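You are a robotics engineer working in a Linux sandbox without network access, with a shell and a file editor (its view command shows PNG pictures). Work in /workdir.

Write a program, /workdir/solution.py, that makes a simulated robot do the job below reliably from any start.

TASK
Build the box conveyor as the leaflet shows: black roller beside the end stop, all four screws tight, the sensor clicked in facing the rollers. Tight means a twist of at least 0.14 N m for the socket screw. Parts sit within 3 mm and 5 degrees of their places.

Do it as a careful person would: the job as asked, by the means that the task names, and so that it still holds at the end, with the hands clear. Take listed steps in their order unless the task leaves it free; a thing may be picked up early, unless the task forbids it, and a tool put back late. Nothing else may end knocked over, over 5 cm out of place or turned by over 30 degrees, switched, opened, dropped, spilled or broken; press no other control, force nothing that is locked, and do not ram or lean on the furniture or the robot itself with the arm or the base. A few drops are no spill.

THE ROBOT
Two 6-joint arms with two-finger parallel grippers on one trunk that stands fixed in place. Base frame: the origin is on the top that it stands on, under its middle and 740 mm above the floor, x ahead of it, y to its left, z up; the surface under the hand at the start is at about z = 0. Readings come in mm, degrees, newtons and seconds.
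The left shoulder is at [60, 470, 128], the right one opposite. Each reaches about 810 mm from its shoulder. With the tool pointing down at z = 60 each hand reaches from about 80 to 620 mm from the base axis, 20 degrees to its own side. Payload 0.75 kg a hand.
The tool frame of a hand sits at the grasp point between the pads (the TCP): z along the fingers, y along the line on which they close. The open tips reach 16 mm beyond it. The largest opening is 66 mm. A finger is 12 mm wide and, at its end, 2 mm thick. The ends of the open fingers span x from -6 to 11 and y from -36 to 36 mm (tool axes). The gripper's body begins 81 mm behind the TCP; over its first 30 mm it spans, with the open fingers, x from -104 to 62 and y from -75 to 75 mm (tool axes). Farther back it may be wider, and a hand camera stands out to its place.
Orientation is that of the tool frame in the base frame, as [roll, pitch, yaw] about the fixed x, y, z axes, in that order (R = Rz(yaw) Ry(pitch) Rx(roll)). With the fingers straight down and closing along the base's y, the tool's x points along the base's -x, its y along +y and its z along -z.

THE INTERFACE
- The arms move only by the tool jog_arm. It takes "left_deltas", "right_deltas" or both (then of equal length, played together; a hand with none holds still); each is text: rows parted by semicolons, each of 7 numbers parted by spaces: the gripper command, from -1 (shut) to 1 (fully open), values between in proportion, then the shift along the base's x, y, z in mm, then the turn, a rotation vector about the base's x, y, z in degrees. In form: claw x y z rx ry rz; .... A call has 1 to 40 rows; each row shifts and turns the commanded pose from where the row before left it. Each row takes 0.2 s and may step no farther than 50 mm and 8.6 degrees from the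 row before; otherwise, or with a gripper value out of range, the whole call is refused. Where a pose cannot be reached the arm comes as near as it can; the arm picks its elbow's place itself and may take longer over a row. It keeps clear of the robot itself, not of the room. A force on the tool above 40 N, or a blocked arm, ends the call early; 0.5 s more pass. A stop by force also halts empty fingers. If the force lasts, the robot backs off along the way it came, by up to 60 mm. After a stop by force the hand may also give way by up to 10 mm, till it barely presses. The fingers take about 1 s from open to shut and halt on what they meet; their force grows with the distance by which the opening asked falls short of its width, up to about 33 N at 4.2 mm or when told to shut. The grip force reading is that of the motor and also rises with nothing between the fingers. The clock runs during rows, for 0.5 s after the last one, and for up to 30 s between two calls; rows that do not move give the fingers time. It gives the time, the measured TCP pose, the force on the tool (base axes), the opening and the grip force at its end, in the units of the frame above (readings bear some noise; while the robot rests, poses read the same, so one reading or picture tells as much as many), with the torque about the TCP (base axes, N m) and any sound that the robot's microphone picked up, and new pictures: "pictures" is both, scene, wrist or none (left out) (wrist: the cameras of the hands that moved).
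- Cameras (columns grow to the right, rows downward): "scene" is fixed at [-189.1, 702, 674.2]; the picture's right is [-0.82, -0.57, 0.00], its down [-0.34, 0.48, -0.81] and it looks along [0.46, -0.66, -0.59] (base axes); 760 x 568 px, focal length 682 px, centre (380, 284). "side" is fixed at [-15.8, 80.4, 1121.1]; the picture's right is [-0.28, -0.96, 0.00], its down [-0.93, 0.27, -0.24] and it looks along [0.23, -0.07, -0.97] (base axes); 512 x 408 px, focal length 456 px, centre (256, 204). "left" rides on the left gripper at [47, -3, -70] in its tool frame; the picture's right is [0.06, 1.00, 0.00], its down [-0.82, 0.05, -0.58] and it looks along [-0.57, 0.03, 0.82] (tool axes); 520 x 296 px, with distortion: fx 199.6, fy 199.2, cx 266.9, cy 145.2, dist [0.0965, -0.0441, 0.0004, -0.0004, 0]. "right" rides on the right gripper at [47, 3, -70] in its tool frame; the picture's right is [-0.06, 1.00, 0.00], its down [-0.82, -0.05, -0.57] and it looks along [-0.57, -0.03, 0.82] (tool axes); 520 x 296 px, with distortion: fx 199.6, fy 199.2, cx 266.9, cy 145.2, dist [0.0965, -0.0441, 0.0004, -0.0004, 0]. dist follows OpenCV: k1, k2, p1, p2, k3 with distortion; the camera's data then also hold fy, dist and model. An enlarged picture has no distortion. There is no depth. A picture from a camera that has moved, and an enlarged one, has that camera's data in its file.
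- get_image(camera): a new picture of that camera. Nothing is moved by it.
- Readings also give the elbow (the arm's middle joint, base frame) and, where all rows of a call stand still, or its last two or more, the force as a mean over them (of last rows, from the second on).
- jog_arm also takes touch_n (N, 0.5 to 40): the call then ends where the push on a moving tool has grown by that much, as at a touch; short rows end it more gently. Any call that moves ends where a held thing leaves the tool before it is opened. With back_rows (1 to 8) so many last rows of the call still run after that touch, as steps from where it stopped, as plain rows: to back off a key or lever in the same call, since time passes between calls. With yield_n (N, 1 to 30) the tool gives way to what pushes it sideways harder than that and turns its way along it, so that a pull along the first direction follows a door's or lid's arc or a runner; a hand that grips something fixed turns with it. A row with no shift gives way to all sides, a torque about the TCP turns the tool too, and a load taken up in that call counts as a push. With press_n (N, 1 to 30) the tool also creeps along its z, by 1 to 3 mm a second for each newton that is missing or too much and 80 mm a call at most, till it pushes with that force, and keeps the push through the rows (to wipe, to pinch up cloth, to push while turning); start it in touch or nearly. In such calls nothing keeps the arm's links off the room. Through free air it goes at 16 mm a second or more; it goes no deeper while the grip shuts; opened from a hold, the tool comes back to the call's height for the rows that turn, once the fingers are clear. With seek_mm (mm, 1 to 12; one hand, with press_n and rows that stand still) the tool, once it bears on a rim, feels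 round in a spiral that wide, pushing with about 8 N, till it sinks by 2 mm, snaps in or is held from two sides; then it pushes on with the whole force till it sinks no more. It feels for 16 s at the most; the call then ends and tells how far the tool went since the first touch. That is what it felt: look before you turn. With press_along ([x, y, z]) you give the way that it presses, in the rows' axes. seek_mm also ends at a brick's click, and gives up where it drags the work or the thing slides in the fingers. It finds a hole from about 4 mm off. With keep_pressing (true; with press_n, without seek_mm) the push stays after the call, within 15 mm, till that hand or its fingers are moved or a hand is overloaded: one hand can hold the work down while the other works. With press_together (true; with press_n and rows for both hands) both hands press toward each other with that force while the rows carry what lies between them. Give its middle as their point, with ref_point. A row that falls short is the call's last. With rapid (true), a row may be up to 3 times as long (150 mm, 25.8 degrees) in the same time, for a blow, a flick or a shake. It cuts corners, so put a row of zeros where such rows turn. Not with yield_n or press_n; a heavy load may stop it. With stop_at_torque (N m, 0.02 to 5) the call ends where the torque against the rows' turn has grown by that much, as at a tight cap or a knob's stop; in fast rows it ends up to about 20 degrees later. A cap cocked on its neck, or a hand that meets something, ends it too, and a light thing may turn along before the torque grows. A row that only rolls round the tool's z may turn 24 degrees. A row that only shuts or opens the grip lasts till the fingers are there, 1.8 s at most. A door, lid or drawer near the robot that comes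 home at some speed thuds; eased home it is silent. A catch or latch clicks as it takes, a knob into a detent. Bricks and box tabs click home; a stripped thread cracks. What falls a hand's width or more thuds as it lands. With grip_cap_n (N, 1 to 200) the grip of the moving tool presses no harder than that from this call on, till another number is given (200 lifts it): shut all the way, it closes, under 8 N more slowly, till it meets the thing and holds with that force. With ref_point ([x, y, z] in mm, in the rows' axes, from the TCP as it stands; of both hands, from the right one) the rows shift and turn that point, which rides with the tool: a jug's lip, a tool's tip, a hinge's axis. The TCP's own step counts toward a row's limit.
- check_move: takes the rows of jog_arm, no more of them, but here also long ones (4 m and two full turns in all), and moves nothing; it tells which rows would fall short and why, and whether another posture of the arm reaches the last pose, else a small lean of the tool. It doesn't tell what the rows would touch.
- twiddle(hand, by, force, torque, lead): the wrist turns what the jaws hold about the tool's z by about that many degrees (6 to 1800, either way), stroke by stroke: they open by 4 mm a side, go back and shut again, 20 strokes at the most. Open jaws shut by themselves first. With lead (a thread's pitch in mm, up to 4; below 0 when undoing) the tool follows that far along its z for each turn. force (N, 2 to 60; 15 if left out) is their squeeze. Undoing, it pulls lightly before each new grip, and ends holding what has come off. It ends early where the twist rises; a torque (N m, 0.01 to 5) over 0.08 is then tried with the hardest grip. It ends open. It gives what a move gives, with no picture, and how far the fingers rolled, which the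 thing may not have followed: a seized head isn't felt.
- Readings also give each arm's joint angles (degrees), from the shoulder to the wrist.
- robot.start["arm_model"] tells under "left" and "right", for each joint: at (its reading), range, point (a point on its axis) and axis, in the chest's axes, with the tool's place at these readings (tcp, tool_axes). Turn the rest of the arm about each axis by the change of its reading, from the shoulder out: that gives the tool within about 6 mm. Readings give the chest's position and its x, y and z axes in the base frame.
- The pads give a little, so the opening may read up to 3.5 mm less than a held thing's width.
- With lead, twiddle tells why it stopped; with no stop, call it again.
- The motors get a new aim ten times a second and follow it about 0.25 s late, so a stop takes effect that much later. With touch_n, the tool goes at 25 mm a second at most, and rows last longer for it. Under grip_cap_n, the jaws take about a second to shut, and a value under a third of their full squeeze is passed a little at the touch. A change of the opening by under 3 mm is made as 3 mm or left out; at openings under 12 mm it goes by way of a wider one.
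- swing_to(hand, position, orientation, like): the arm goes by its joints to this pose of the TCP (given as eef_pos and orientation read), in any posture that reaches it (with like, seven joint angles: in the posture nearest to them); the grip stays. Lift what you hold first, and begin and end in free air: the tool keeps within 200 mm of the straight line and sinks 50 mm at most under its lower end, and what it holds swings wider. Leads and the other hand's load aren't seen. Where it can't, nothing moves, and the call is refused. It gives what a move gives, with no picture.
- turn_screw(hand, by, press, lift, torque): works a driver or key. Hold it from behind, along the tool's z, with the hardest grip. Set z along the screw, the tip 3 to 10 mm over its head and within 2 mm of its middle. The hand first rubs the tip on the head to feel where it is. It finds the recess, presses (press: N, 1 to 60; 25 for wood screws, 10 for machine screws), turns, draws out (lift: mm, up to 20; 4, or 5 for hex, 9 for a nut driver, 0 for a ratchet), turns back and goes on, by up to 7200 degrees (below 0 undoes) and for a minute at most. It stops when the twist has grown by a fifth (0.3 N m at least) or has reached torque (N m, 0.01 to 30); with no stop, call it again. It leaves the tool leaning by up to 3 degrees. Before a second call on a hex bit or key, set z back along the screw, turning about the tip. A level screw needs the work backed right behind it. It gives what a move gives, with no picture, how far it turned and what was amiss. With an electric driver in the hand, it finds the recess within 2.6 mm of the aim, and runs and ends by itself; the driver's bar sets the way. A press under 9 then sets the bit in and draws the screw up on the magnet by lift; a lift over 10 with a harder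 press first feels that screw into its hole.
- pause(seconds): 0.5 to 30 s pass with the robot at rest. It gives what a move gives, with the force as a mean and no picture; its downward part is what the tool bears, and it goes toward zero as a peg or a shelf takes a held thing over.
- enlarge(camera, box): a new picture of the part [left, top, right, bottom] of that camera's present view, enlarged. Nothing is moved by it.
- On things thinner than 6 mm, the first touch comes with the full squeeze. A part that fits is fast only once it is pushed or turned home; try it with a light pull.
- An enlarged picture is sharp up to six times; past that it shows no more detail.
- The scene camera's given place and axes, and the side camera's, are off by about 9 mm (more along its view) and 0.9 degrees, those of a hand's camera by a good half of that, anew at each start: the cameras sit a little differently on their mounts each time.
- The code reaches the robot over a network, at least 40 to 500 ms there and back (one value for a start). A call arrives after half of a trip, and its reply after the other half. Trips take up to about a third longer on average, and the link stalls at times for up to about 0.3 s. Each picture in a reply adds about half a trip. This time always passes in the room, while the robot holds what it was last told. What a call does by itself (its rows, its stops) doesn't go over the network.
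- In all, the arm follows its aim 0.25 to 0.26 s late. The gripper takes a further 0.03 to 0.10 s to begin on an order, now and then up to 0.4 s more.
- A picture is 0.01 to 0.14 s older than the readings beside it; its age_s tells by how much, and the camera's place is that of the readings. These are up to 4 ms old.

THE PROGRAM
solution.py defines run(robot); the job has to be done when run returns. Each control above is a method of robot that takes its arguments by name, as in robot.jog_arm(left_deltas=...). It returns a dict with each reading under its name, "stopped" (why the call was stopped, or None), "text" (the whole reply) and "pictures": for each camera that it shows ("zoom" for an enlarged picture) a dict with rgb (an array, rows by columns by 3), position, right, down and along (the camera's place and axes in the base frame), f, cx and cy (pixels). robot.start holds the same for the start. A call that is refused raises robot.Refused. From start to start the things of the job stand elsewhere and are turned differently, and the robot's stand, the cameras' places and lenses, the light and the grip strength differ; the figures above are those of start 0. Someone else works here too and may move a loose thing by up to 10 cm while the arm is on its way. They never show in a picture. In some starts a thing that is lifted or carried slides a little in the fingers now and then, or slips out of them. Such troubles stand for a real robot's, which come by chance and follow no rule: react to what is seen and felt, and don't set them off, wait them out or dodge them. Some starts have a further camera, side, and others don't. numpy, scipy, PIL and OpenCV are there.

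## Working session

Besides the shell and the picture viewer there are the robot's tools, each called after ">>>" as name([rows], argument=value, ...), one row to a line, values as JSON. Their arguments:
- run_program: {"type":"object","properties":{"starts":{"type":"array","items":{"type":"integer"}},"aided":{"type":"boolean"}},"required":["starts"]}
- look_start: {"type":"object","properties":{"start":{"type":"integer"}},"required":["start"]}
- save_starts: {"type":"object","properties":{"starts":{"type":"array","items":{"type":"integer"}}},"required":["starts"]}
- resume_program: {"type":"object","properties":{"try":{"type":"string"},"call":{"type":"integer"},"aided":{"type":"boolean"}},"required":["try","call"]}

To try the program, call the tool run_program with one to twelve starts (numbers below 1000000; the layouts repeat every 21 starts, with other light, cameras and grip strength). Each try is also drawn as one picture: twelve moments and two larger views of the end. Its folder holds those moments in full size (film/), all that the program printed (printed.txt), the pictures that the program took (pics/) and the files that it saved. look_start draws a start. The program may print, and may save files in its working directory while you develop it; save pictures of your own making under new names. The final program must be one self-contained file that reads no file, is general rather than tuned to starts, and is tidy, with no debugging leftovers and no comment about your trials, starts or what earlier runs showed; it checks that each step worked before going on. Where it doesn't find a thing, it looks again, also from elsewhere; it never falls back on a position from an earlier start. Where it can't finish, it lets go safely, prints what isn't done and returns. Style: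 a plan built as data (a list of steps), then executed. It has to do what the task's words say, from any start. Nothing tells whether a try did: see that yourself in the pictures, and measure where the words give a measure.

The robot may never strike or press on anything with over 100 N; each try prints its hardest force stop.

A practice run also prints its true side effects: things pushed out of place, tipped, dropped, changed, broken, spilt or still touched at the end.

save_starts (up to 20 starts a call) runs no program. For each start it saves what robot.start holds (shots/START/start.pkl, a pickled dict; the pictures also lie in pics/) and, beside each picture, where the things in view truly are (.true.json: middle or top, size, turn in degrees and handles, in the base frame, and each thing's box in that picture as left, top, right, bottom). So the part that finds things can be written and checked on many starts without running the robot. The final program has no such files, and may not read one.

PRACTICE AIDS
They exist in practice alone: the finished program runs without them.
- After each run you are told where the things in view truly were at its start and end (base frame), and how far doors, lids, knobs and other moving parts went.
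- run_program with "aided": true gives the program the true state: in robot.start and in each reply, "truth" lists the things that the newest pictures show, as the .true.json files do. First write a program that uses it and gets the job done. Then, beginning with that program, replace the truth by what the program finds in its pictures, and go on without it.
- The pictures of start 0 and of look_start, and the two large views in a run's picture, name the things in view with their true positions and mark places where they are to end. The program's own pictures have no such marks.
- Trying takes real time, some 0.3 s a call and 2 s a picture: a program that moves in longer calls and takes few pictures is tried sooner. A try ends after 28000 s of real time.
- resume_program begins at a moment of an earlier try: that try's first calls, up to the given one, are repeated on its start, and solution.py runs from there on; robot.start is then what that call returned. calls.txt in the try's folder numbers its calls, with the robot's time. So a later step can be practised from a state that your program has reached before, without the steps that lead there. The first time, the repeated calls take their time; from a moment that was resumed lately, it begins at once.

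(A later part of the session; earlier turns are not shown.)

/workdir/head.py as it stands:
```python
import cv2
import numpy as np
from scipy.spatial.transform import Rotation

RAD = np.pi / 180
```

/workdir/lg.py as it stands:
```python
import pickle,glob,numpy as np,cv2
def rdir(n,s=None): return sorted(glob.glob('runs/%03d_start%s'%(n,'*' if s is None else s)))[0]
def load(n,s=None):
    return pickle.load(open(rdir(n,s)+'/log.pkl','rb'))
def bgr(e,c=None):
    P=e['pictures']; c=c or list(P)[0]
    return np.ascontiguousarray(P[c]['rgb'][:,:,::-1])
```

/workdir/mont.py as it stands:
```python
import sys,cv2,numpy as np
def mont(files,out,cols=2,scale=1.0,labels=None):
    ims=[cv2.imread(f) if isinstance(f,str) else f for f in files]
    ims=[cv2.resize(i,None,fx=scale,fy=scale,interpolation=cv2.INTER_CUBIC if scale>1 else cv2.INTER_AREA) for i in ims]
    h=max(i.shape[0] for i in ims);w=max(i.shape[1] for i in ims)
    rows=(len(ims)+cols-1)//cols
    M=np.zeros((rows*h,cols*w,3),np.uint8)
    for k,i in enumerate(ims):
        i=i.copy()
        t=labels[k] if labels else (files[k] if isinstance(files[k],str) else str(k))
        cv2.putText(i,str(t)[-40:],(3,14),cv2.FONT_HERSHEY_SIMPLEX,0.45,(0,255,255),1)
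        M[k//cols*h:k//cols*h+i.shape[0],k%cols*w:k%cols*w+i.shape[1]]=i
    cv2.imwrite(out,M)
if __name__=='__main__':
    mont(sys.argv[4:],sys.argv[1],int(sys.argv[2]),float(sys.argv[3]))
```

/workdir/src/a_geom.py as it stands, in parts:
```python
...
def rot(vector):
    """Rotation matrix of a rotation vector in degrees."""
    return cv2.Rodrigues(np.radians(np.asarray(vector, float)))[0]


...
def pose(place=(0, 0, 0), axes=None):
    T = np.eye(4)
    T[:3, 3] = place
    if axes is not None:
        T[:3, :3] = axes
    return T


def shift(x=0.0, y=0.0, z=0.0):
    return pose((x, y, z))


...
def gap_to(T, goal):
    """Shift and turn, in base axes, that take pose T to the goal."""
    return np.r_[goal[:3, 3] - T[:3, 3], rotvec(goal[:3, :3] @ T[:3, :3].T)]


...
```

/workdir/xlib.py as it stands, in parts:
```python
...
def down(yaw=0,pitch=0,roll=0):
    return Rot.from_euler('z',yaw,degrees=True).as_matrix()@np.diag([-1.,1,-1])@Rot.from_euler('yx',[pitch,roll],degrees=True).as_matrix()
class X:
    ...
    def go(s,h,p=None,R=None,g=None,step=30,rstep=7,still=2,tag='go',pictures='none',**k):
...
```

>>> run_program(starts=[0,1,6,7,11,15,17,19], aided=true)

```text
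start 0: the program ran to its end; ended at 137 s after 90 calls; force stops 0; side effects: none; picture: runs/008_start0/film.png
truly, at the start (base frame, mm): steel roller middle [296.0, 390.0, 14.0], turned 140.0 degrees; steel roller middle [126.0, 277.0, 22.0], turned -57.0 degrees; steel roller middle [152.0, 236.0, 22.0], turned -57.0 degrees; steel roller middle [178.0, 196.0, 22.0], turned -57.0 degrees; steel roller middle [430.0, 322.0, 18.0], turned -44.0 degrees; steel roller middle [426.0, 233.0, 22.0], turned -91.0 degrees; brake roller middle [426.0, 185.0, 22.0], turned -91.0 degrees; guide rail middle [253.0, -51.0, 13.0], turned -86.0 degrees; guide rail middle [423.0, -235.0, 17.0], turned 97.0 degrees; end stop middle [352.0, -367.0, 16.0], turned -165.0 degrees; socket screw middle [107.0, -245.0, 5.0], turned -143.0 degrees; socket screw middle [242.0, -274.0, 5.0], turned -145.0 degrees; socket screw middle [258.0, -453.0, 18.0], turned -94.0 degrees; socket screw middle [255.0, -491.0, 18.0], turned -94.0 degrees; box sensor middle [395.0, -466.0, 11.0], turned -73.0 degrees; rail rest middle [414.0, -91.0, 6.0], turned -93.0 degrees
truly, at the end (base frame, mm): steel roller middle [296.0, 390.0, 14.0], turned 140.0 degrees; steel roller middle [126.0, 277.0, 22.0], turned -57.0 degrees; steel roller middle [152.0, 236.0, 22.0], turned -57.0 degrees; steel roller middle [178.0, 196.0, 22.0], turned -57.0 degrees; steel roller middle [430.0, 322.0, 18.0], turned -44.0 degrees; steel roller middle [426.0, 233.0, 22.0], turned -91.0 degrees; brake roller middle [426.0, 185.0, 22.0], turned -91.0 degrees; guide rail middle [253.0, -51.0, 13.0], turned -86.0 degrees; guide rail middle [423.0, -235.0, 17.0], turned 97.0 degrees; end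 stop middle [352.0, -367.0, 16.0], turned -165.0 degrees; socket screw middle [107.0, -245.0, 5.0], turned -143.0 degrees; socket screw middle [242.0, -274.0, 5.0], turned -145.0 degrees; socket screw middle [258.0, -453.0, 18.0], turned -94.0 degrees; socket screw middle [255.0, -491.0, 18.0], turned -94.0 degrees; box sensor middle [395.0, -466.0, 11.0], turned -73.0 degrees; hex driver middle [253.0, -533.0, 65.0], turned -94.0 degrees

start 1: the program ran to its end; ended at 97 s after 74 calls; force stops 0; side effects: none; picture: runs/008_start1/film.png
truly, at the start (base frame, mm): steel roller middle [323.0, 443.0, 17.0], turned 148.0 degrees; steel roller middle [280.0, 334.0, 22.0], turned -90.0 degrees; steel roller middle [280.0, 286.0, 22.0], turned -90.0 degrees; steel roller middle [285.0, 193.0, 20.0], turned 155.0 degrees; steel roller middle [475.0, 322.0, 22.0], turned -87.0 degrees; steel roller middle [478.0, 274.0, 22.0], turned -87.0 degrees; brake roller middle [481.0, 226.0, 22.0], turned -87.0 degrees; guide rail middle [442.0, -11.0, 19.0], turned -82.0 degrees; guide rail middle [501.0, -3.0, 19.0], turned -82.0 degrees; end stop middle [492.0, -327.0, 16.0], turned -88.0 degrees; socket screw middle [128.0, -182.0, 18.0], turned -57.0 degrees; socket screw middle [149.0, -214.0, 18.0], turned -57.0 degrees; socket screw middle [170.0, -246.0, 18.0], turned -57.0 degrees; socket screw middle [258.0, -409.0, 5.0], turned -92.0 degrees; box sensor middle [346.0, -405.0, 11.0], turned 22.0 degrees; roller rest middle [280.0, 310.0, 14.0], turned -90.0 degrees
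truly, at the end (base frame, mm): steel roller middle [323.0, 443.0, 17.0], turned 148.0 degrees; steel roller middle [280.0, 334.0, 22.0], turned -90.0 degrees; steel roller middle [280.0, 286.0, 22.0], turned -90.0 degrees; steel roller middle [285.0, 193.0, 20.0], turned 155.0 degrees; steel roller middle [475.0, 322.0, 22.0], turned -87.0 degrees; steel roller middle [478.0, 274.0, 22.0], turned -87.0 degrees; brake roller middle [481.0, 226.0, 22.0], turned -87.0 degrees; guide rail middle [442.0, -11.0, 19.0], turned -82.0 degrees; guide rail middle [501.0, -3.0, 19.0], turned -82.0 degrees; end stop middle [492.0, -327.0, 16.0], turned -88.0 degrees; socket screw middle [128.0, -182.0, 18.0], turned -57.0 degrees; socket screw middle [149.0, -214.0, 18.0], turned -57.0 degrees; socket screw middle [170.0, -246.0, 18.0], turned -57.0 degrees; socket screw middle [258.0, -409.0, 5.0], turned -92.0 degrees; box sensor middle [346.0, -405.0, 11.0], turned 22.0 degrees; hex driver middle [213.0, -313.0, 65.0], turned -57.0 degrees

start 6: the program ran to its end; ended at 120 s after 82 calls; force stops 0; side effects: none; picture: runs/008_start6/film.png
truly, at the start (base frame, mm): steel roller middle [220.0, 376.0, 17.0], turned 140.0 degrees; steel roller middle [179.0, 274.0, 22.0], turned -86.0 degrees; steel roller middle [182.0, 226.0, 22.0], turned -86.0 degrees; steel roller middle [186.0, 179.0, 22.0], turned -86.0 degrees; steel roller middle [446.0, 285.0, 22.0], turned -99.0 degrees; steel roller middle [439.0, 238.0, 22.0], turned -99.0 degrees; brake roller middle [432.0, 190.0, 22.0], turned -99.0 degrees; guide rail middle [407.0, -30.0, 19.0], turned -96.0 degrees; guide rail middle [466.0, -36.0, 19.0], turned -96.0 degrees; end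 stop middle [341.0, -329.0, 16.0], turned -78.0 degrees; socket screw middle [244.0, -301.0, 5.0], turned -121.0 degrees; socket screw middle [235.0, -338.0, 10.0], turned 76.0 degrees; socket screw middle [215.0, -441.0, 18.0], turned -80.0 degrees; socket screw middle [222.0, -478.0, 18.0], turned -80.0 degrees; box sensor middle [418.0, -455.0, 11.0], turned -21.0 degrees; rail rest middle [436.0, -33.0, 6.0], turned -96.0 degrees
truly, at the end (base frame, mm): steel roller middle [220.0, 376.0, 17.0], turned 140.0 degrees; steel roller middle [179.0, 274.0, 22.0], turned -86.0 degrees; steel roller middle [182.0, 226.0, 22.0], turned -86.0 degrees; steel roller middle [186.0, 179.0, 22.0], turned -86.0 degrees; steel roller middle [446.0, 285.0, 22.0], turned -99.0 degrees; steel roller middle [439.0, 238.0, 22.0], turned -99.0 degrees; brake roller middle [432.0, 190.0, 22.0], turned -99.0 degrees; guide rail middle [407.0, -30.0, 19.0], turned -96.0 degrees; guide rail middle [466.0, -36.0, 19.0], turned -96.0 degrees; end stop middle [341.0, -329.0, 16.0], turned -78.0 degrees; socket screw middle [244.0, -301.0, 5.0], turned -121.0 degrees; socket screw middle [235.0, -338.0, 10.0], turned 76.0 degrees; socket screw middle [215.0, -441.0, 18.0], turned -80.0 degrees; socket screw middle [222.0, -478.0, 18.0], turned -80.0 degrees; box sensor middle [418.0, -455.0, 11.0], turned -21.0 degrees; roller rest middle [181.0, 250.0, 14.0], turned -86.0 degrees
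STOP stopped in row 10 (right hand): the arm was blocked (upper arm on something outside); the commanded pose is now the measured one

start 7: the program ran to its end; ended at 134 s after 86 calls; force stops 0; side effects: none; picture: runs/008_start7/film.png
truly, at the start (base frame, mm): steel roller middle [356.0, 462.0, 14.0], turned 16.0 degrees; steel roller middle [225.0, 355.0, 22.0], turned -106.0 degrees; steel roller middle [211.0, 309.0, 22.0], turned -106.0 degrees; steel roller middle [198.0, 263.0, 22.0], turned -106.0 degrees; steel roller middle [417.0, 341.0, 22.0], turned -91.0 degrees; steel roller middle [416.0, 293.0, 22.0], turned -91.0 degrees; brake roller middle [429.0, 225.0, 20.0], turned 60.0 degrees; guide rail middle [181.0, 31.0, 7.0], turned 79.0 degrees; guide rail middle [521.0, -32.0, 19.0], turned -90.0 degrees; end stop middle [405.0, -281.0, 16.0], turned -129.0 degrees; socket screw middle [170.0, -229.0, 18.0], turned -81.0 degrees; socket screw middle [176.0, -266.0, 18.0], turned -81.0 degrees; socket screw middle [182.0, -304.0, 18.0], turned -81.0 degrees; socket screw middle [323.0, -483.0, 5.0], turned 60.0 degrees; box sensor middle [400.0, -359.0, 11.0], turned 122.0 degrees; roller rest middle [416.0, 293.0, 14.0], turned -91.0 degrees
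truly, at the end (base frame, mm): steel roller middle [356.0, 462.0, 14.0], turned 16.0 degrees; steel roller middle [225.0, 355.0, 22.0], turned -106.0 degrees; steel roller middle [211.0, 309.0, 22.0], turned -106.0 degrees; steel roller middle [198.0, 263.0, 22.0], turned -106.0 degrees; steel roller middle [417.0, 341.0, 22.0], turned -91.0 degrees; steel roller middle [416.0, 293.0, 22.0], turned -91.0 degrees; brake roller middle [429.0, 225.0, 20.0], turned 60.0 degrees; guide rail middle [181.0, 31.0, 7.0], turned 79.0 degrees; guide rail middle [521.0, -32.0, 19.0], turned -90.0 degrees; end stop middle [405.0, -281.0, 16.0], turned -129.0 degrees; socket screw middle [170.0, -229.0, 18.0], turned -81.0 degrees; socket screw middle [176.0, -266.0, 18.0], turned -81.0 degrees; socket screw middle [182.0, -304.0, 18.0], turned -81.0 degrees; socket screw middle [323.0, -483.0, 5.0], turned 60.0 degrees; box sensor middle [400.0, -359.0, 11.0], turned 122.0 degrees; hex driver middle [195.0, -383.0, 65.0], turned -81.0 degrees

start 11: the program ran to its end; ended at 146 s after 90 calls; force stops 0; side effects: none; picture: runs/008_start11/film.png
truly, at the start (base frame, mm): steel roller middle [284.0, 403.0, 18.0], turned -30.0 degrees; steel roller middle [242.0, 306.0, 22.0], turned -89.0 degrees; steel roller middle [243.0, 258.0, 22.0], turned -89.0 degrees; steel roller middle [248.0, 167.0, 18.0], turned -179.0 degrees; steel roller middle [470.0, 319.0, 18.0], turned 151.0 degrees; steel roller middle [445.0, 231.0, 22.0], turned -88.0 degrees; brake roller middle [447.0, 183.0, 22.0], turned -88.0 degrees; guide rail middle [384.0, -92.0, 14.0], turned 80.0 degrees; guide rail middle [479.0, -78.0, 19.0], turned -93.0 degrees;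 end stop middle [428.0, -319.0, 16.0], turned 68.0 degrees; socket screw middle [264.0, -429.0, 18.0], turned -102.0 degrees; socket screw middle [89.0, -318.0, 5.0], turned 150.0 degrees; socket screw middle [197.0, -560.0, 5.0], turned -88.0 degrees; box sensor middle [341.0, -313.0, 11.0], turned -95.0 degrees; roller rest middle [242.0, 282.0, 14.0], turned -89.0 degrees; rail rest middle [449.0, -77.0, 6.0], turned -93.0 degrees
truly, at the end (base frame, mm): steel roller middle [284.0, 403.0, 18.0], turned -30.0 degrees; steel roller middle [242.0, 306.0, 22.0], turned -89.0 degrees; steel roller middle [243.0, 258.0, 22.0], turned -89.0 degrees; steel roller middle [248.0, 167.0, 18.0], turned -179.0 degrees; steel roller middle [470.0, 319.0, 18.0], turned 151.0 degrees; steel roller middle [445.0, 231.0, 22.0], turned -88.0 degrees; brake roller middle [447.0, 183.0, 22.0], turned -88.0 degrees; guide rail middle [384.0, -92.0, 14.0], turned 80.0 degrees; guide rail middle [479.0, -78.0, 19.0], turned -93.0 degrees; end stop middle [428.0, -319.0, 16.0], turned 68.0 degrees; socket screw middle [205.0, -287.0, 5.0], turned -124.0 degrees; socket screw middle [264.0, -429.0, 18.0], turned -102.0 degrees; socket screw middle [89.0, -318.0, 5.0], turned 150.0 degrees; socket screw middle [197.0, -560.0, 5.0], turned -88.0 degrees; box sensor middle [341.0, -313.0, 11.0], turned -95.0 degrees; roller rest middle [242.0, 282.0, 14.0], turned -89.0 degrees

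start 15: the program ran to its end; ended at 137 s after 86 calls; force stops 0; side effects: none; picture: runs/008_start15/film.png
truly, at the start (base frame, mm): steel roller middle [217.0, 466.0, 14.0], turned 106.0 degrees; steel roller middle [234.0, 332.0, 22.0], turned -90.0 degrees; steel roller middle [234.0, 284.0, 22.0], turned -90.0 degrees; steel roller middle [232.0, 204.0, 19.0], turned 49.0 degrees; steel roller middle [415.0, 423.0, 17.0], turned 67.0 degrees; steel roller middle [442.0, 331.0, 22.0], turned -83.0 degrees; brake roller middle [448.0, 284.0, 22.0], turned -83.0 degrees; guide rail middle [443.0, -19.0, 19.0], turned -86.0 degrees; guide rail middle [512.0, -117.0, 19.0], turned -83.0 degrees; end stop middle [371.0, -294.0, 16.0], turned -6.0 degrees; socket screw middle [163.0, -276.0, 18.0], turned -70.0 degrees; socket screw middle [176.0, -311.0, 18.0], turned -70.0 degrees; socket screw middle [189.0, -347.0, 18.0], turned -70.0 degrees; box sensor middle [448.0, -463.0, 11.0], turned 80.0 degrees; hex driver middle [217.0, -420.0, 65.0], turned -69.0 degrees; roller rest middle [234.0, 308.0, 14.0], turned -90.0 degrees
truly, at the end (base frame, mm): steel roller middle [217.0, 466.0, 14.0], turned 106.0 degrees; steel roller middle [234.0, 332.0, 22.0], turned -90.0 degrees; steel roller middle [234.0, 284.0, 22.0], turned -90.0 degrees; steel roller middle [232.0, 204.0, 19.0], turned 49.0 degrees; steel roller middle [415.0, 423.0, 17.0], turned 67.0 degrees; steel roller middle [442.0, 331.0, 22.0], turned -83.0 degrees; brake roller middle [448.0, 284.0, 22.0], turned -83.0 degrees; guide rail middle [443.0, -19.0, 19.0], turned -86.0 degrees; guide rail middle [512.0, -117.0, 19.0], turned -83.0 degrees; end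 stop middle [371.0, -294.0, 16.0], turned -6.0 degrees; socket screw middle [163.0, -276.0, 18.0], turned -70.0 degrees; socket screw middle [176.0, -311.0, 18.0], turned -70.0 degrees; socket screw middle [189.0, -347.0, 18.0], turned -70.0 degrees; socket screw middle [246.0, -514.0, 5.0], turned -111.0 degrees; box sensor middle [448.0, -463.0, 11.0], turned 80.0 degrees; hex driver middle [217.0, -420.0, 65.0], turned -69.0 degrees

start 17: the program ran to its end; ended at 110 s after 81 calls; force stops 0; side effects: none; picture: runs/008_start17/film.png
truly, at the start (base frame, mm): steel roller middle [342.0, 487.0, 14.0], turned 45.0 degrees; steel roller middle [280.0, 334.0, 22.0], turned -90.0 degrees; steel roller middle [280.0, 286.0, 22.0], turned -90.0 degrees; steel roller middle [280.0, 238.0, 22.0], turned -90.0 degrees; steel roller middle [507.0, 365.0, 22.0], turned -117.0 degrees; steel roller middle [485.0, 323.0, 22.0], turned -117.0 degrees; brake roller middle [463.0, 280.0, 22.0], turned -117.0 degrees; guide rail middle [187.0, 33.0, 7.0], turned 96.0 degrees; guide rail middle [497.0, -25.0, 19.0], turned -92.0 degrees; end stop middle [409.0, -228.0, 16.0], turned -28.0 degrees; socket screw middle [172.0, -268.0, 18.0], turned -70.0 degrees; socket screw middle [185.0, -304.0, 18.0], turned -70.0 degrees; socket screw middle [198.0, -340.0, 18.0], turned -70.0 degrees; socket screw middle [197.0, -510.0, 5.0], turned 103.0 degrees; box sensor middle [499.0, -324.0, 11.0], turned 27.0 degrees; roller rest middle [280.0, 310.0, 14.0], turned -90.0 degrees
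truly, at the end (base frame, mm): steel roller middle [342.0, 487.0, 14.0], turned 45.0 degrees; steel roller middle [280.0, 334.0, 22.0], turned -90.0 degrees; steel roller middle [280.0, 286.0, 22.0], turned -90.0 degrees; steel roller middle [280.0, 238.0, 22.0], turned -90.0 degrees; steel roller middle [507.0, 365.0, 22.0], turned -117.0 degrees; steel roller middle [485.0, 323.0, 22.0], turned -117.0 degrees; brake roller middle [463.0, 280.0, 22.0], turned -117.0 degrees; guide rail middle [187.0, 33.0, 7.0], turned 96.0 degrees; guide rail middle [497.0, -25.0, 19.0], turned -92.0 degrees; end stop middle [409.0, -228.0, 16.0], turned -28.0 degrees; socket screw middle [172.0, -268.0, 18.0], turned -70.0 degrees; socket screw middle [185.0, -304.0, 18.0], turned -70.0 degrees; socket screw middle [198.0, -340.0, 18.0], turned -70.0 degrees; socket screw middle [197.0, -510.0, 5.0], turned 103.0 degrees; box sensor middle [499.0, -324.0, 11.0], turned 27.0 degrees; hex driver middle [225.0, -415.0, 65.0], turned -70.0 degrees

start 19: the program ran to its end; ended at 135 s after 86 calls; force stops 0; side effects: none; picture: runs/008_start19/film.png
truly, at the start (base frame, mm): steel roller middle [245.0, 513.0, 18.0], turned -44.0 degrees; steel roller middle [253.0, 430.0, 22.0], turned -90.0 degrees; steel roller middle [254.0, 382.0, 22.0], turned -90.0 degrees; steel roller middle [291.0, 229.0, 18.0], turned -163.0 degrees; steel roller middle [432.0, 423.0, 22.0], turned -78.0 degrees; steel roller middle [443.0, 376.0, 22.0], turned -78.0 degrees; brake roller middle [453.0, 329.0, 22.0], turned -78.0 degrees; guide rail middle [462.0, 74.0, 19.0], turned -90.0 degrees; guide rail middle [522.0, 74.0, 19.0], turned -90.0 degrees; end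 stop middle [304.0, -247.0, 16.0], turned -97.0 degrees; socket screw middle [264.0, -181.0, 5.0], turned -172.0 degrees; socket screw middle [137.0, -213.0, 18.0], turned -65.0 degrees; socket screw middle [153.0, -248.0, 18.0], turned -65.0 degrees; socket screw middle [170.0, -282.0, 18.0], turned -65.0 degrees; box sensor middle [395.0, -383.0, 11.0], turned 173.0 degrees; rail rest middle [492.0, 74.0, 6.0], turned -90.0 degrees
truly, at the end (base frame, mm): steel roller middle [245.0, 513.0, 18.0], turned -44.0 degrees; steel roller middle [253.0, 430.0, 22.0], turned -90.0 degrees; steel roller middle [254.0, 382.0, 22.0], turned -90.0 degrees; steel roller middle [291.0, 229.0, 18.0], turned -163.0 degrees; steel roller middle [432.0, 423.0, 22.0], turned -78.0 degrees; steel roller middle [443.0, 376.0, 22.0], turned -78.0 degrees; brake roller middle [453.0, 329.0, 22.0], turned -78.0 degrees; guide rail middle [462.0, 74.0, 19.0], turned -90.0 degrees; guide rail middle [522.0, 74.0, 19.0], turned -90.0 degrees; end stop middle [304.0, -247.0, 16.0], turned -97.0 degrees; socket screw middle [264.0, -181.0, 5.0], turned -172.0 degrees; socket screw middle [137.0, -213.0, 18.0], turned -65.0 degrees; socket screw middle [153.0, -248.0, 18.0], turned -65.0 degrees; socket screw middle [170.0, -282.0, 18.0], turned -65.0 degrees; box sensor middle [395.0, -383.0, 11.0], turned 173.0 degrees; hex driver middle [187.0, -320.0, 65.0], turned -65.0 degrees
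STOP stopped in row 13 (right hand): the arm was blocked (upper arm on something outside); the commanded pose is now the measured one
```

```bash
cd /workdir && cat > t.py <<'EOF'
from dev import *
for s in (6,19):
    L=load(8,s)
    for i,e in enumerate(L):
        if e.get('stopped'): print(s,i,L[i-1].get('state',L[i-1])['right_eef_pos'],e['cmd']['right'][0],e['right_eef_pos'],e['right_orientation'],e['right_elbow'],e['right_joint angles'],e['right_ft_force'])
print(L[0]['arm_model']['right'])
e=[e for e in L if e['tag']=='fing'][0]['pictures']['zoom']; print({k:v for k,v in e.items() if k!='rgb'},e['rgb'].shape)
L=load(8,11)
mont([bgr(e) for e in L if e['tag'] in('fing','fingz')][:6]+[bgr(e) for e in L if e['tag'] in('first','survey')],'v/a.png',3)
EOF
python3 t.py
```

```text
6 82 [325.7, -431.6, 225.1] [ 200. -330.  260.] [153.9, -324.2, 287.8] [162.1, -3.3, 119.5] [-6.8, -625.0, 383.1] [66.5, -44.8, 0.0, 116.4, -8.1, 92.1, 126.1] [1.5, 8.3, 7.7]
19 4 [289.8, -12.3, 232.9] [ 200. -330.  260.] [214.6, -287.7, 256.8] [-179.5, -1.0, 179.8] [24.1, -512.2, 428.9] [49.4, -21.7, 0.0, 106.4, 0.4, 96.4, 49.6] [-0.4, -4.9, -6.6]
{'at': [63.33, 39.25, 0.0, 29.27, 0.02, 112.33, 63.18], 'range': [[-175.0, 175.0], [-104.0, 70.0], [0.0, 0.0], [2.0, 178.0], [-175.0, 175.0], [-105.0, 126.0], [-175.0, 175.0]], 'point': [[60.0, -470.0, -48.0], [60.0, -470.0, 0.0], [60.0, -470.0, 0.0], [165.9, -259.2, 194.7], [249.4, -92.9, 267.9], [291.2, -9.7, 304.5], [290.5, -11.1, 199.8]], 'axis': [[0.0, 0.0, 1.0], [-0.8936, 0.4488, 0.0], [0.0, 0.0, 0.0], [-0.8936, 0.4488, 0.0], [0.4177, 0.8316, 0.3661], [-0.8937, 0.4487, 0.0003], [-0.0069, -0.0132, -0.9999]], 'slides': [False, False, False, False, False, False, False], 'tcp': [289.9, -12.3, 104.8], 'tool_axes': [[-1.0, -0.0019, 0.0062], [-0.002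, 0.9999, -0.0132], [-0.0061, -0.0132, -0.9999]]}
{'position': array([ 92.7, 197.5, 229. ]), 'right': array([-0.06,  1.  ,  0.01]), 'down': array([0.82, 0.05, 0.57]), 'along': array([ 0.57,  0.04, -0.82]), 'f': 192.0, 'cx': 271.7, 'cy': 144.1, 'age_s': 0.02} (295, 520, 3)
```

View /workdir/v/a.png

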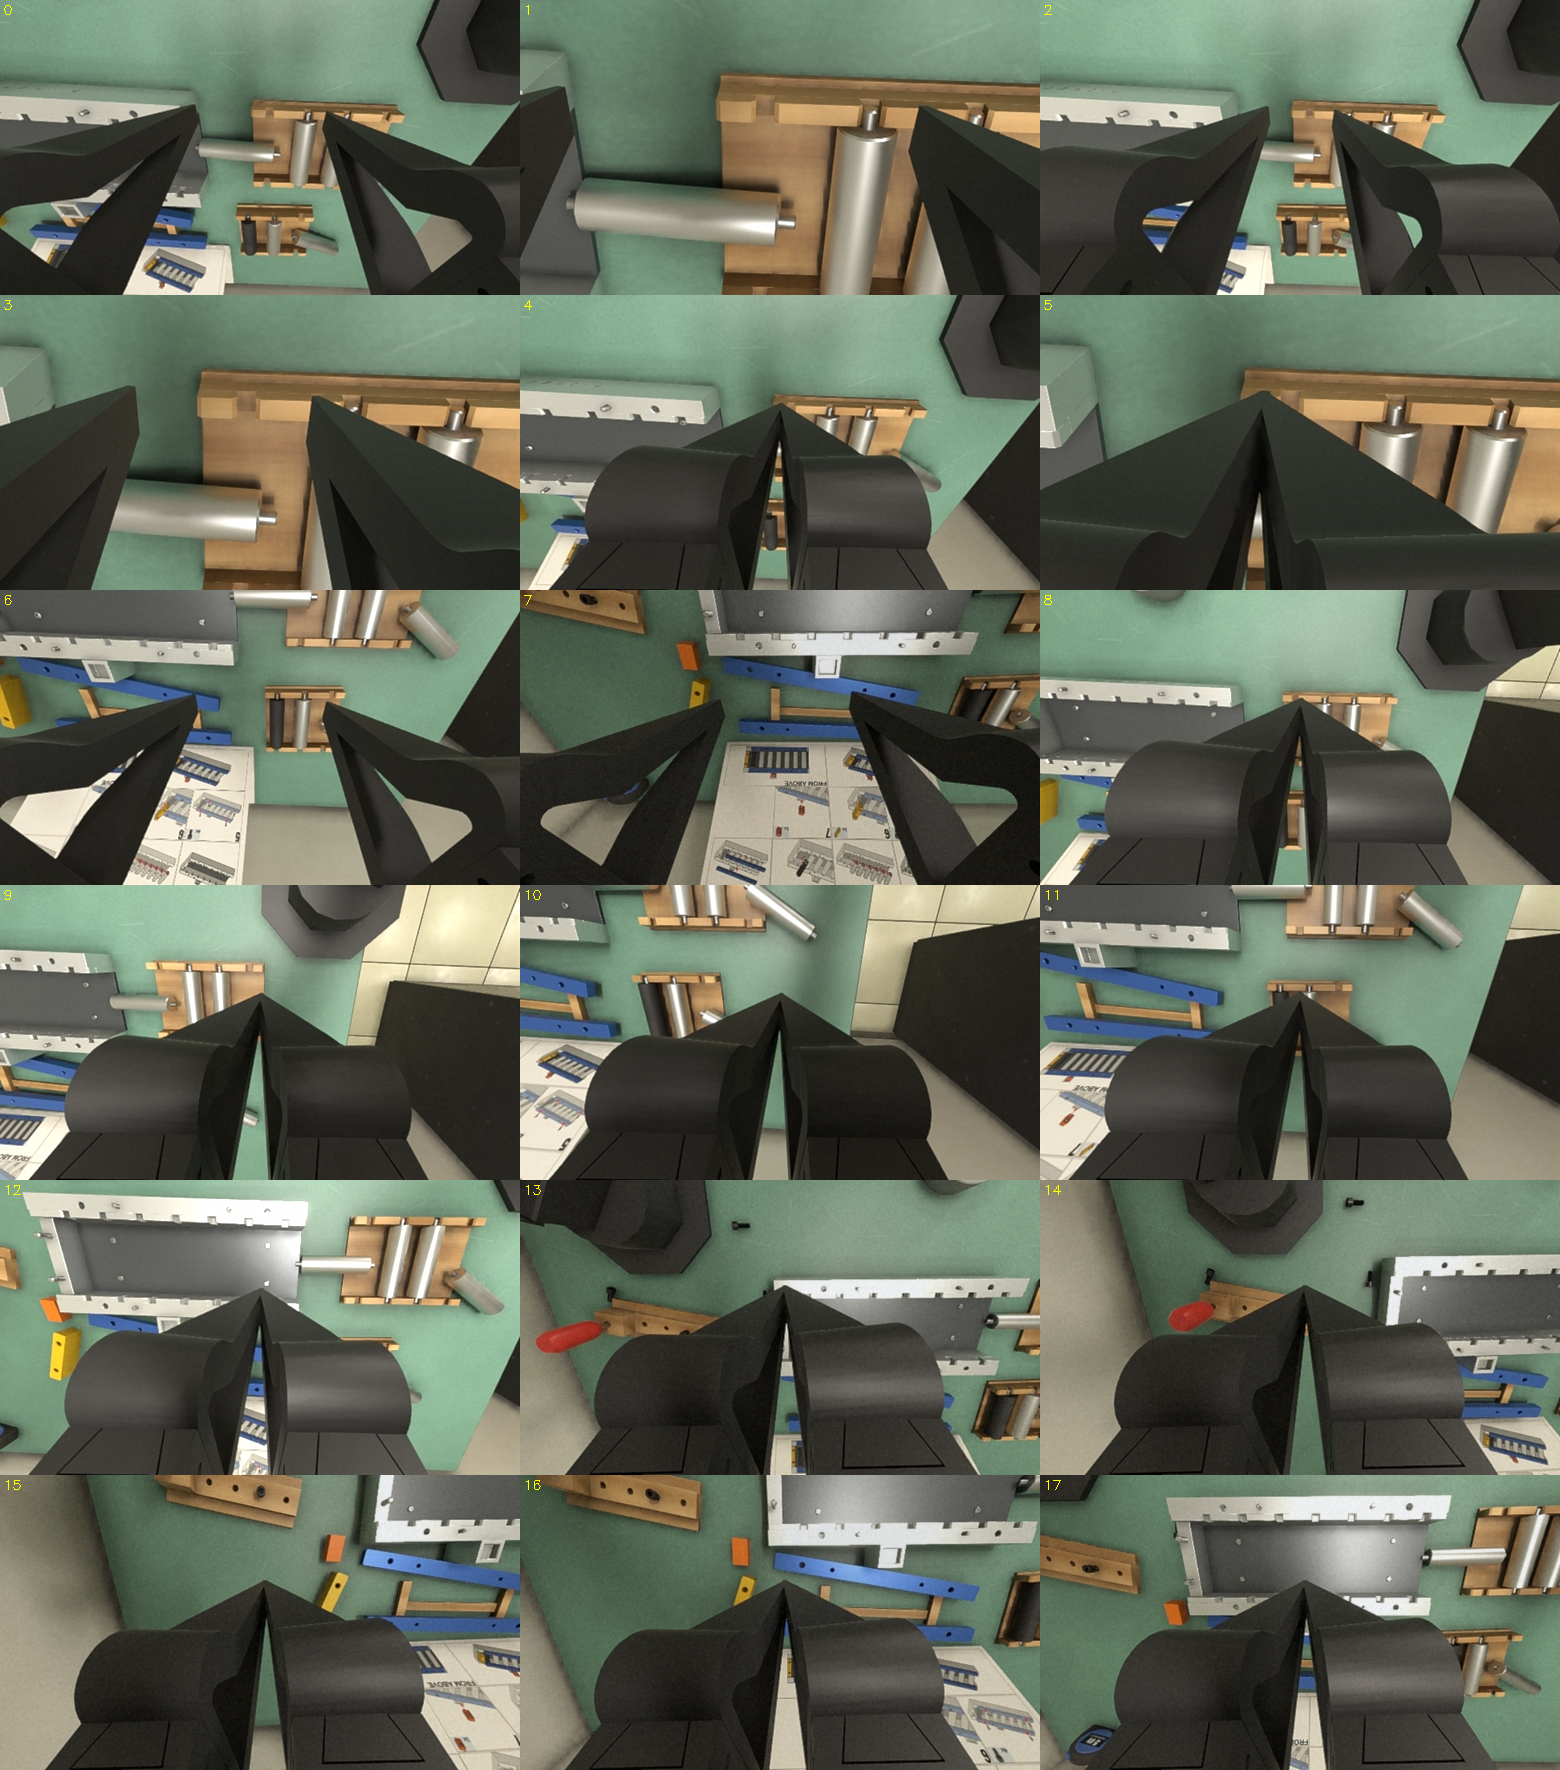

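```bash
cd /workdir && cat > t.py <<'EOF'
from dev import *
ims=[];lab=[]
for s in (0,1,6,7,11,15,17,19):
    L=load(8,s)
    for i,e in enumerate(L):
        if e['tag']=='close' and ('screw' in e['thing']['name'] and e['thing']['centre'][2]!=18 or 'roller' in e['thing']['name'] and e['thing']['centre'][2] not in(22,14)): 
            ims.append(bgr(e)[:200,60:460]); lab.append('%d %d %s t%s'%(s,i,e['thing']['centre'],e['thing'].get('tilt')))
mont(ims,'v/a.png',4,labels=lab)
EOF
python3 t.py
```

```text
(no output)
```

View /workdir/v/a.png

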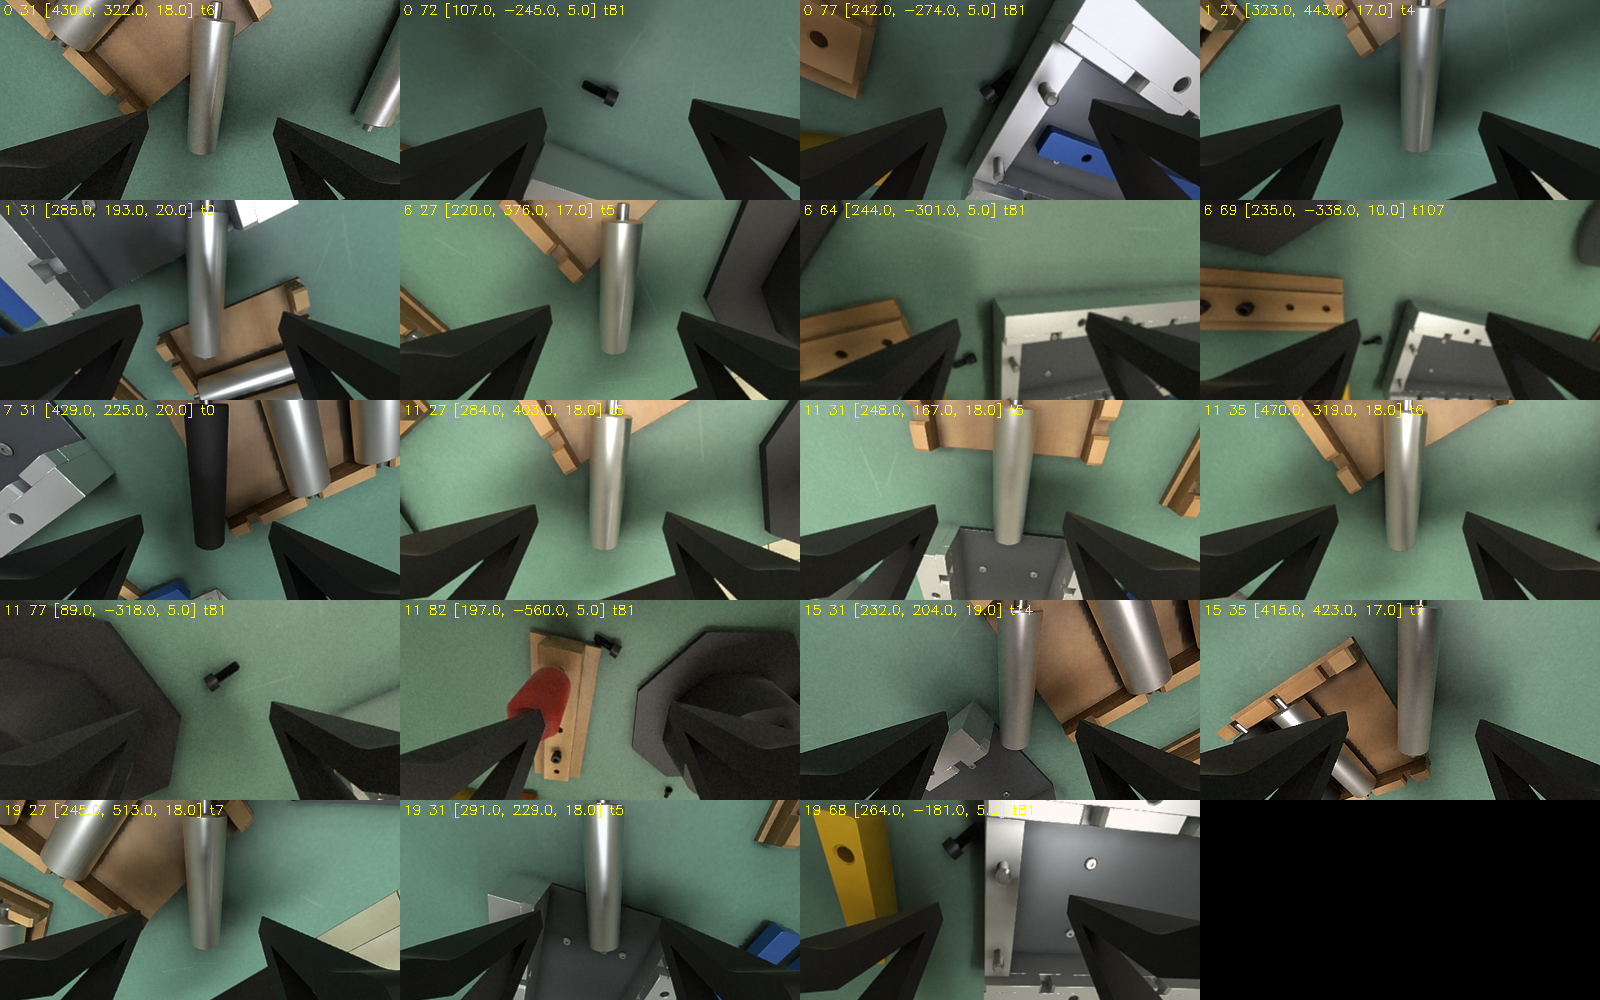

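```bash
cd /workdir && cat > src/d_links.py <<'EOF'
# ---------------------------------------------------------------- the links of an arm


class Links:
    """Kinematics in these joints: swing, lean from upright, elbow bend, forearm roll, wrist bend, tool roll."""

    def __init__(self, model, chest):
        points = np.array(model["point"], float) + chest
        self.shoulder = points[1]
        self.upper, self.fore = np.linalg.norm(points[3] - points[1]), np.linalg.norm(points[5] - points[3])
        self.hand = np.linalg.norm(model["tcp"] + chest - points[5])
        self.side = np.sign(self.shoulder[1])

    def chain(self, q):
        """The pose of every joint (it turns about its axis in JOINT_AXES), and of the tool."""
        offsets = [self.shoulder, (0, 0, 0), (0, 0, self.upper), (0, 0, self.fore), (0, 0, 0), (0, 0, 0)]
        T, frames = np.eye(4), []
        for offset, axis, angle in zip(offsets, JOINT_AXES, q):
            T = T @ pose(offset, rot(axis * angle))
            frames.append(T)
        return np.array(frames), T @ shift(z=self.hand)

    def tool(self, q):
        return self.chain(q)[1]

    def jacobian(self, q):
        frames, tool = self.chain(q)
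        axes = np.einsum("jab,jb->ja", frames[:, :3, :3], JOINT_AXES)
        return np.vstack([np.cross(axes, tool[:3, 3] - frames[:, :3, 3]).T * RAD, axes.T])

    def joints(self, T):
        """Joint angles for one tool pose or many; the elbow is straight where a pose is too far."""
        x, y, z = np.moveaxis(T[..., :3, 3] - self.hand * T[..., :3, 2] - self.shoulder, -1, 0)
        swing, span = np.arctan2(y, x), np.sqrt(x * x + y * y + z * z)
        bend = np.arccos(np.clip((span ** 2 - self.upper ** 2 - self.fore ** 2) / (2 * self.upper * self.fore), -1, 1))
        lean = np.arctan2(np.hypot(x, y), z) - np.arctan2(self.fore * np.sin(bend), self.upper + self.fore * np.cos(bend))
        c, s, cp, sp = np.cos(swing), np.sin(swing), np.cos(lean + bend), np.sin(lean + bend)
        forearm = np.stack([np.stack(row, -1) for row in ((c * cp, s * cp, -sp), (-s, c, 0 * c), (c * sp, s * sp, cp))], -2)
        W = forearm @ T[..., :3, :3]
        wrist = [np.arctan2(W[..., 1, 2], W[..., 0, 2]), np.arccos(np.clip(W[..., 2, 2], -1, 1)), np.arctan2(W[..., 2, 1], -W[..., 2, 0])]
        return np.degrees(np.stack([swing, lean, bend] + wrist, -1))

    def elbow(self, q):
        swing, lean = np.radians(q[..., 0]), np.radians(q[..., 1])
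        return self.shoulder + self.upper * np.stack([np.cos(swing) * np.sin(lean), np.sin(swing) * np.sin(lean), np.cos(lean)], -1)


JOINT_AXES = np.array([(0, 0, 1), (0, 1, 0), (0, 1, 0), (0, 0, 1), (0, 1, 0), (0, 0, 1)], float)
EOF
cat > t.py <<'EOF'
from dev import *
def tool(st,h): return pose(st[h+'_eef_pos'],Rotation.from_euler('xyz',st[h+'_orientation'],degrees=True).as_matrix())
L=load(8,19)
for h in('left','right'):
    K=Links(L[0]['arm_model'][h],np.array(L[0]['chest position'])); print(K.shoulder,K.upper,K.fore,K.hand)
    for e in [e for e in L if h+'_eef_pos' in e][::12]:
        T=tool(e,h); q=K.joints(T); print(q,np.array(e[h+'_joint angles'])[[0,1,3,4,5,6]],np.abs(gap_to(T,K.tool(q))).max().round(4),K.elbow(q)-e[h+'_elbow'])
EOF
python3 t.py
cat > body.py <<'EOF'
def tool(st,h): return pose(st[h+'_eef_pos'],Rotation.from_euler('xyz',st[h+'_orientation'],degrees=True).as_matrix())
def run(robot):
    x=X(robot); H=('left','right'); rng=np.random.default_rng(3); out=[]
    K={h:Links(robot.start['arm_model'][h],np.array(robot.start['chest position'])) for h in H}
    db=np.array([.2,1.25,.5,.25,.35,.35])
    try:
      for p in ([330,290,130],[330,90,130]):
        for h,s in zip(H,(1,-1)): x.go(h,[p[0],p[1]*s-20,p[2]+50],down())
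        C={h:pose(*x.cmd[h]) for h in H}; d={h:np.ones(6) for h in H}
        for k in range(70):
            rows={}
            for h in H:
                flip=rng.random(6)<.2; d[h]=np.where(flip,-d[h],d[h])
                dc=d[h]*(rng.uniform(0.03,.4,6)*(rng.random(6)<.8)+flip*db*rng.uniform(1.4,2.4,6))
                N=K[h].tool(K[h].joints(C[h])+dc); g=gap_to(C[h],N); C[h]=N
                rows[h+'_deltas']='1 '+' '.join('%.4f'%v for v in g)+(';1 0 0 0 0 0 0'*2 if k>=35 else '')
            r=robot.jog_arm(**rows,pictures='none'); x.last=r
            out.append({h:(K[h].joints(C[h]),K[h].joints(tool(r,h)),K[h].jacobian(K[h].joints(tool(r,h))).T@np.r_[np.array(r[h+'_ft_force'])/RAD/1000,r[h+'_wrist_torque']]) for h in H})
        for h in H: x.cmd[h]=(C[h][:3,3],C[h][:3,:3])
    finally:
        pickle.dump(out,open('log.pkl','wb'))
EOF
cat head.py src/a_geom.py src/d_links.py xlib.py body.py > solution.py
```

```text
[ 60.  469.9 127.9] 305.8832457000547 299.94547837898807 199.7079367476415
[-36.79   4.83  66.45   0.   109.23 -36.79] [ 36.8  -6.4  77.7   0.  109.2  36.8] 0.0 [-0.29 -0.51 -0.2 ]
[ 12.8  -19.93 115.95   0.09  84.75 -33.2 ] [-12.8 -31.2 127.2  -0.1  84.7  33.2] 0.0 [ 0.33 -0.1   0.47]
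[-40.14 -22.4  103.31   0.    97.03 -51.02] [ 40.1 -33.7 114.6   0.1  97.   50.9] 0.0 [-0.02  0.15 -0.3 ]
[-39.91 -22.94 103.83  -0.07  97.11 -51.01] [ 39.9 -34.1 115.    0.1  97.2  50.9] 0.0 [-0.54  0.59 -0.5 ]
[-39.96 -23.09 103.79  -0.06  97.17 -51.05] [ 39.9 -34.3 115.    0.1  97.2  50.9] 0.0 [0.04 0.06 0.37]
[  60.  -470.1  127.9] 305.8750398447052 300.0106331448937 199.7211556145217
[ 63.34  50.53  17.93  -0.   112.44  63.23] [ 63.3  39.3  29.3   0.  112.3  63.2] 0.0 [ 0.06 -0.09 -0.57]
[ 49.69 -10.5   94.69   0.25  96.28  49.71] [ 49.6 -21.7 105.9   0.3  96.3  49.6] 0.0 [-0.15 -0.4  -0.24]
[ 49.67 -10.46  94.64   0.25  96.3   49.69] [ 49.7 -21.7 105.9   0.3  96.3  49.7] 0.0 [-0.03 -0.22 -0.21]
[41.47 14.62 85.04  0.6  82.22 48.06] [41.4  3.4 96.3  0.7 82.2 48. ] 0.0 [-0.03  0.13 -0.13]
[15.92 18.22 81.13  0.79 83.04 22.8 ] [15.9  7.  92.4  0.8 83.  22.8] 0.0 [-0.04  0.03 -0.66]
```

>>> run_program(starts=[3,10])

```text
start 3: the program ran to its end; ended at 177 s after 144 calls; force stops 0; side effects: none; picture: runs/009_start3/film.png
truly, at the start (base frame, mm): steel roller middle [334.0, 479.0, 14.0], turned -100.0 degrees; steel roller middle [203.0, 305.0, 22.0], turned -86.0 degrees; steel roller middle [206.0, 258.0, 22.0], turned -86.0 degrees; steel roller middle [210.0, 210.0, 22.0], turned -86.0 degrees; steel roller middle [530.0, 378.0, 18.0], turned -65.0 degrees; steel roller middle [510.0, 298.0, 22.0], turned -101.0 degrees; brake roller middle [470.0, 188.0, 14.0], turned -91.0 degrees; guide rail middle [432.0, -15.0, 15.0], turned 99.0 degrees; guide rail middle [526.0, -20.0, 19.0], turned -90.0 degrees; end stop middle [504.0, -275.0, 16.0], turned -83.0 degrees; socket screw middle [425.0, -259.0, 5.0], turned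 20.0 degrees; socket screw middle [368.0, -248.0, 5.0], turned 12.0 degrees; socket screw middle [235.0, -339.0, 18.0], turned -92.0 degrees; socket screw middle [234.0, -377.0, 18.0], turned -92.0 degrees; box sensor middle [375.0, -309.0, 11.0], turned 70.0 degrees; roller rest middle [205.0, 282.0, 14.0], turned -86.0 degrees
truly, at the end (base frame, mm): steel roller middle [334.0, 479.0, 14.0], turned -100.0 degrees; steel roller middle [203.0, 305.0, 22.0], turned -86.0 degrees; steel roller middle [206.0, 258.0, 22.0], turned -86.0 degrees; steel roller middle [210.0, 210.0, 22.0], turned -86.0 degrees; steel roller middle [530.0, 378.0, 18.0], turned -65.0 degrees; steel roller middle [510.0, 298.0, 22.0], turned -101.0 degrees; brake roller middle [470.0, 188.0, 14.0], turned -91.0 degrees; guide rail middle [432.0, -15.0, 15.0], turned 99.0 degrees; guide rail middle [526.0, -20.0, 19.0], turned -90.0 degrees; end stop middle [504.0, -275.0, 16.0], turned -83.0 degrees; socket screw middle [425.0, -259.0, 5.0], turned 20.0 degrees; socket screw middle [368.0, -248.0, 5.0], turned 12.0 degrees; socket screw middle [235.0, -339.0, 18.0], turned -92.0 degrees; socket screw middle [234.0, -377.0, 18.0], turned -92.0 degrees; box sensor middle [375.0, -309.0, 11.0], turned 70.0 degrees; rail rest middle [496.0, -20.0, 6.0], turned -90.0 degrees

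start 10: the program ran to its end; ended at 185 s after 144 calls; force stops 0; side effects: none; picture: runs/009_start10/film.png
truly, at the start (base frame, mm): steel roller middle [351.0, 502.0, 14.0], turned 119.0 degrees; steel roller middle [280.0, 384.0, 22.0], turned -90.0 degrees; steel roller middle [280.0, 336.0, 22.0], turned -90.0 degrees; steel roller middle [210.0, 237.0, 14.0], turned 108.0 degrees; steel roller middle [486.0, 415.0, 22.0], turned -83.0 degrees; steel roller middle [492.0, 368.0, 22.0], turned -83.0 degrees; brake roller middle [462.0, 240.0, 14.0], turned 77.0 degrees; guide rail middle [455.0, 22.0, 19.0], turned -87.0 degrees; guide rail middle [515.0, 25.0, 19.0], turned -87.0 degrees; end stop middle [455.0, -240.0, 16.0], turned 12.0 degrees; socket screw middle [136.0, -238.0, 18.0], turned -64.0 degrees; socket screw middle [284.0, -177.0, 5.0], turned -141.0 degrees; socket screw middle [169.0, -306.0, 18.0], turned -64.0 degrees; socket screw middle [186.0, -340.0, 18.0], turned -64.0 degrees; box sensor middle [355.0, -444.0, 11.0], turned -95.0 degrees; roller rest middle [492.0, 368.0, 14.0], turned -83.0 degrees
truly, at the end (base frame, mm): steel roller middle [351.0, 502.0, 14.0], turned 119.0 degrees; steel roller middle [280.0, 384.0, 22.0], turned -90.0 degrees; steel roller middle [280.0, 336.0, 22.0], turned -90.0 degrees; steel roller middle [210.0, 237.0, 14.0], turned 108.0 degrees; steel roller middle [486.0, 415.0, 22.0], turned -83.0 degrees; steel roller middle [492.0, 368.0, 22.0], turned -83.0 degrees; brake roller middle [462.0, 240.0, 14.0], turned 77.0 degrees; guide rail middle [455.0, 22.0, 19.0], turned -87.0 degrees; guide rail middle [515.0, 25.0, 19.0], turned -87.0 degrees; end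 stop middle [455.0, -240.0, 16.0], turned 12.0 degrees; socket screw middle [136.0, -238.0, 18.0], turned -64.0 degrees; socket screw middle [284.0, -177.0, 5.0], turned -141.0 degrees; socket screw middle [169.0, -306.0, 18.0], turned -64.0 degrees; socket screw middle [186.0, -340.0, 18.0], turned -64.0 degrees; box sensor middle [355.0, -444.0, 11.0], turned -95.0 degrees; rail rest middle [485.0, 23.0, 6.0], turned -87.0 degrees
```

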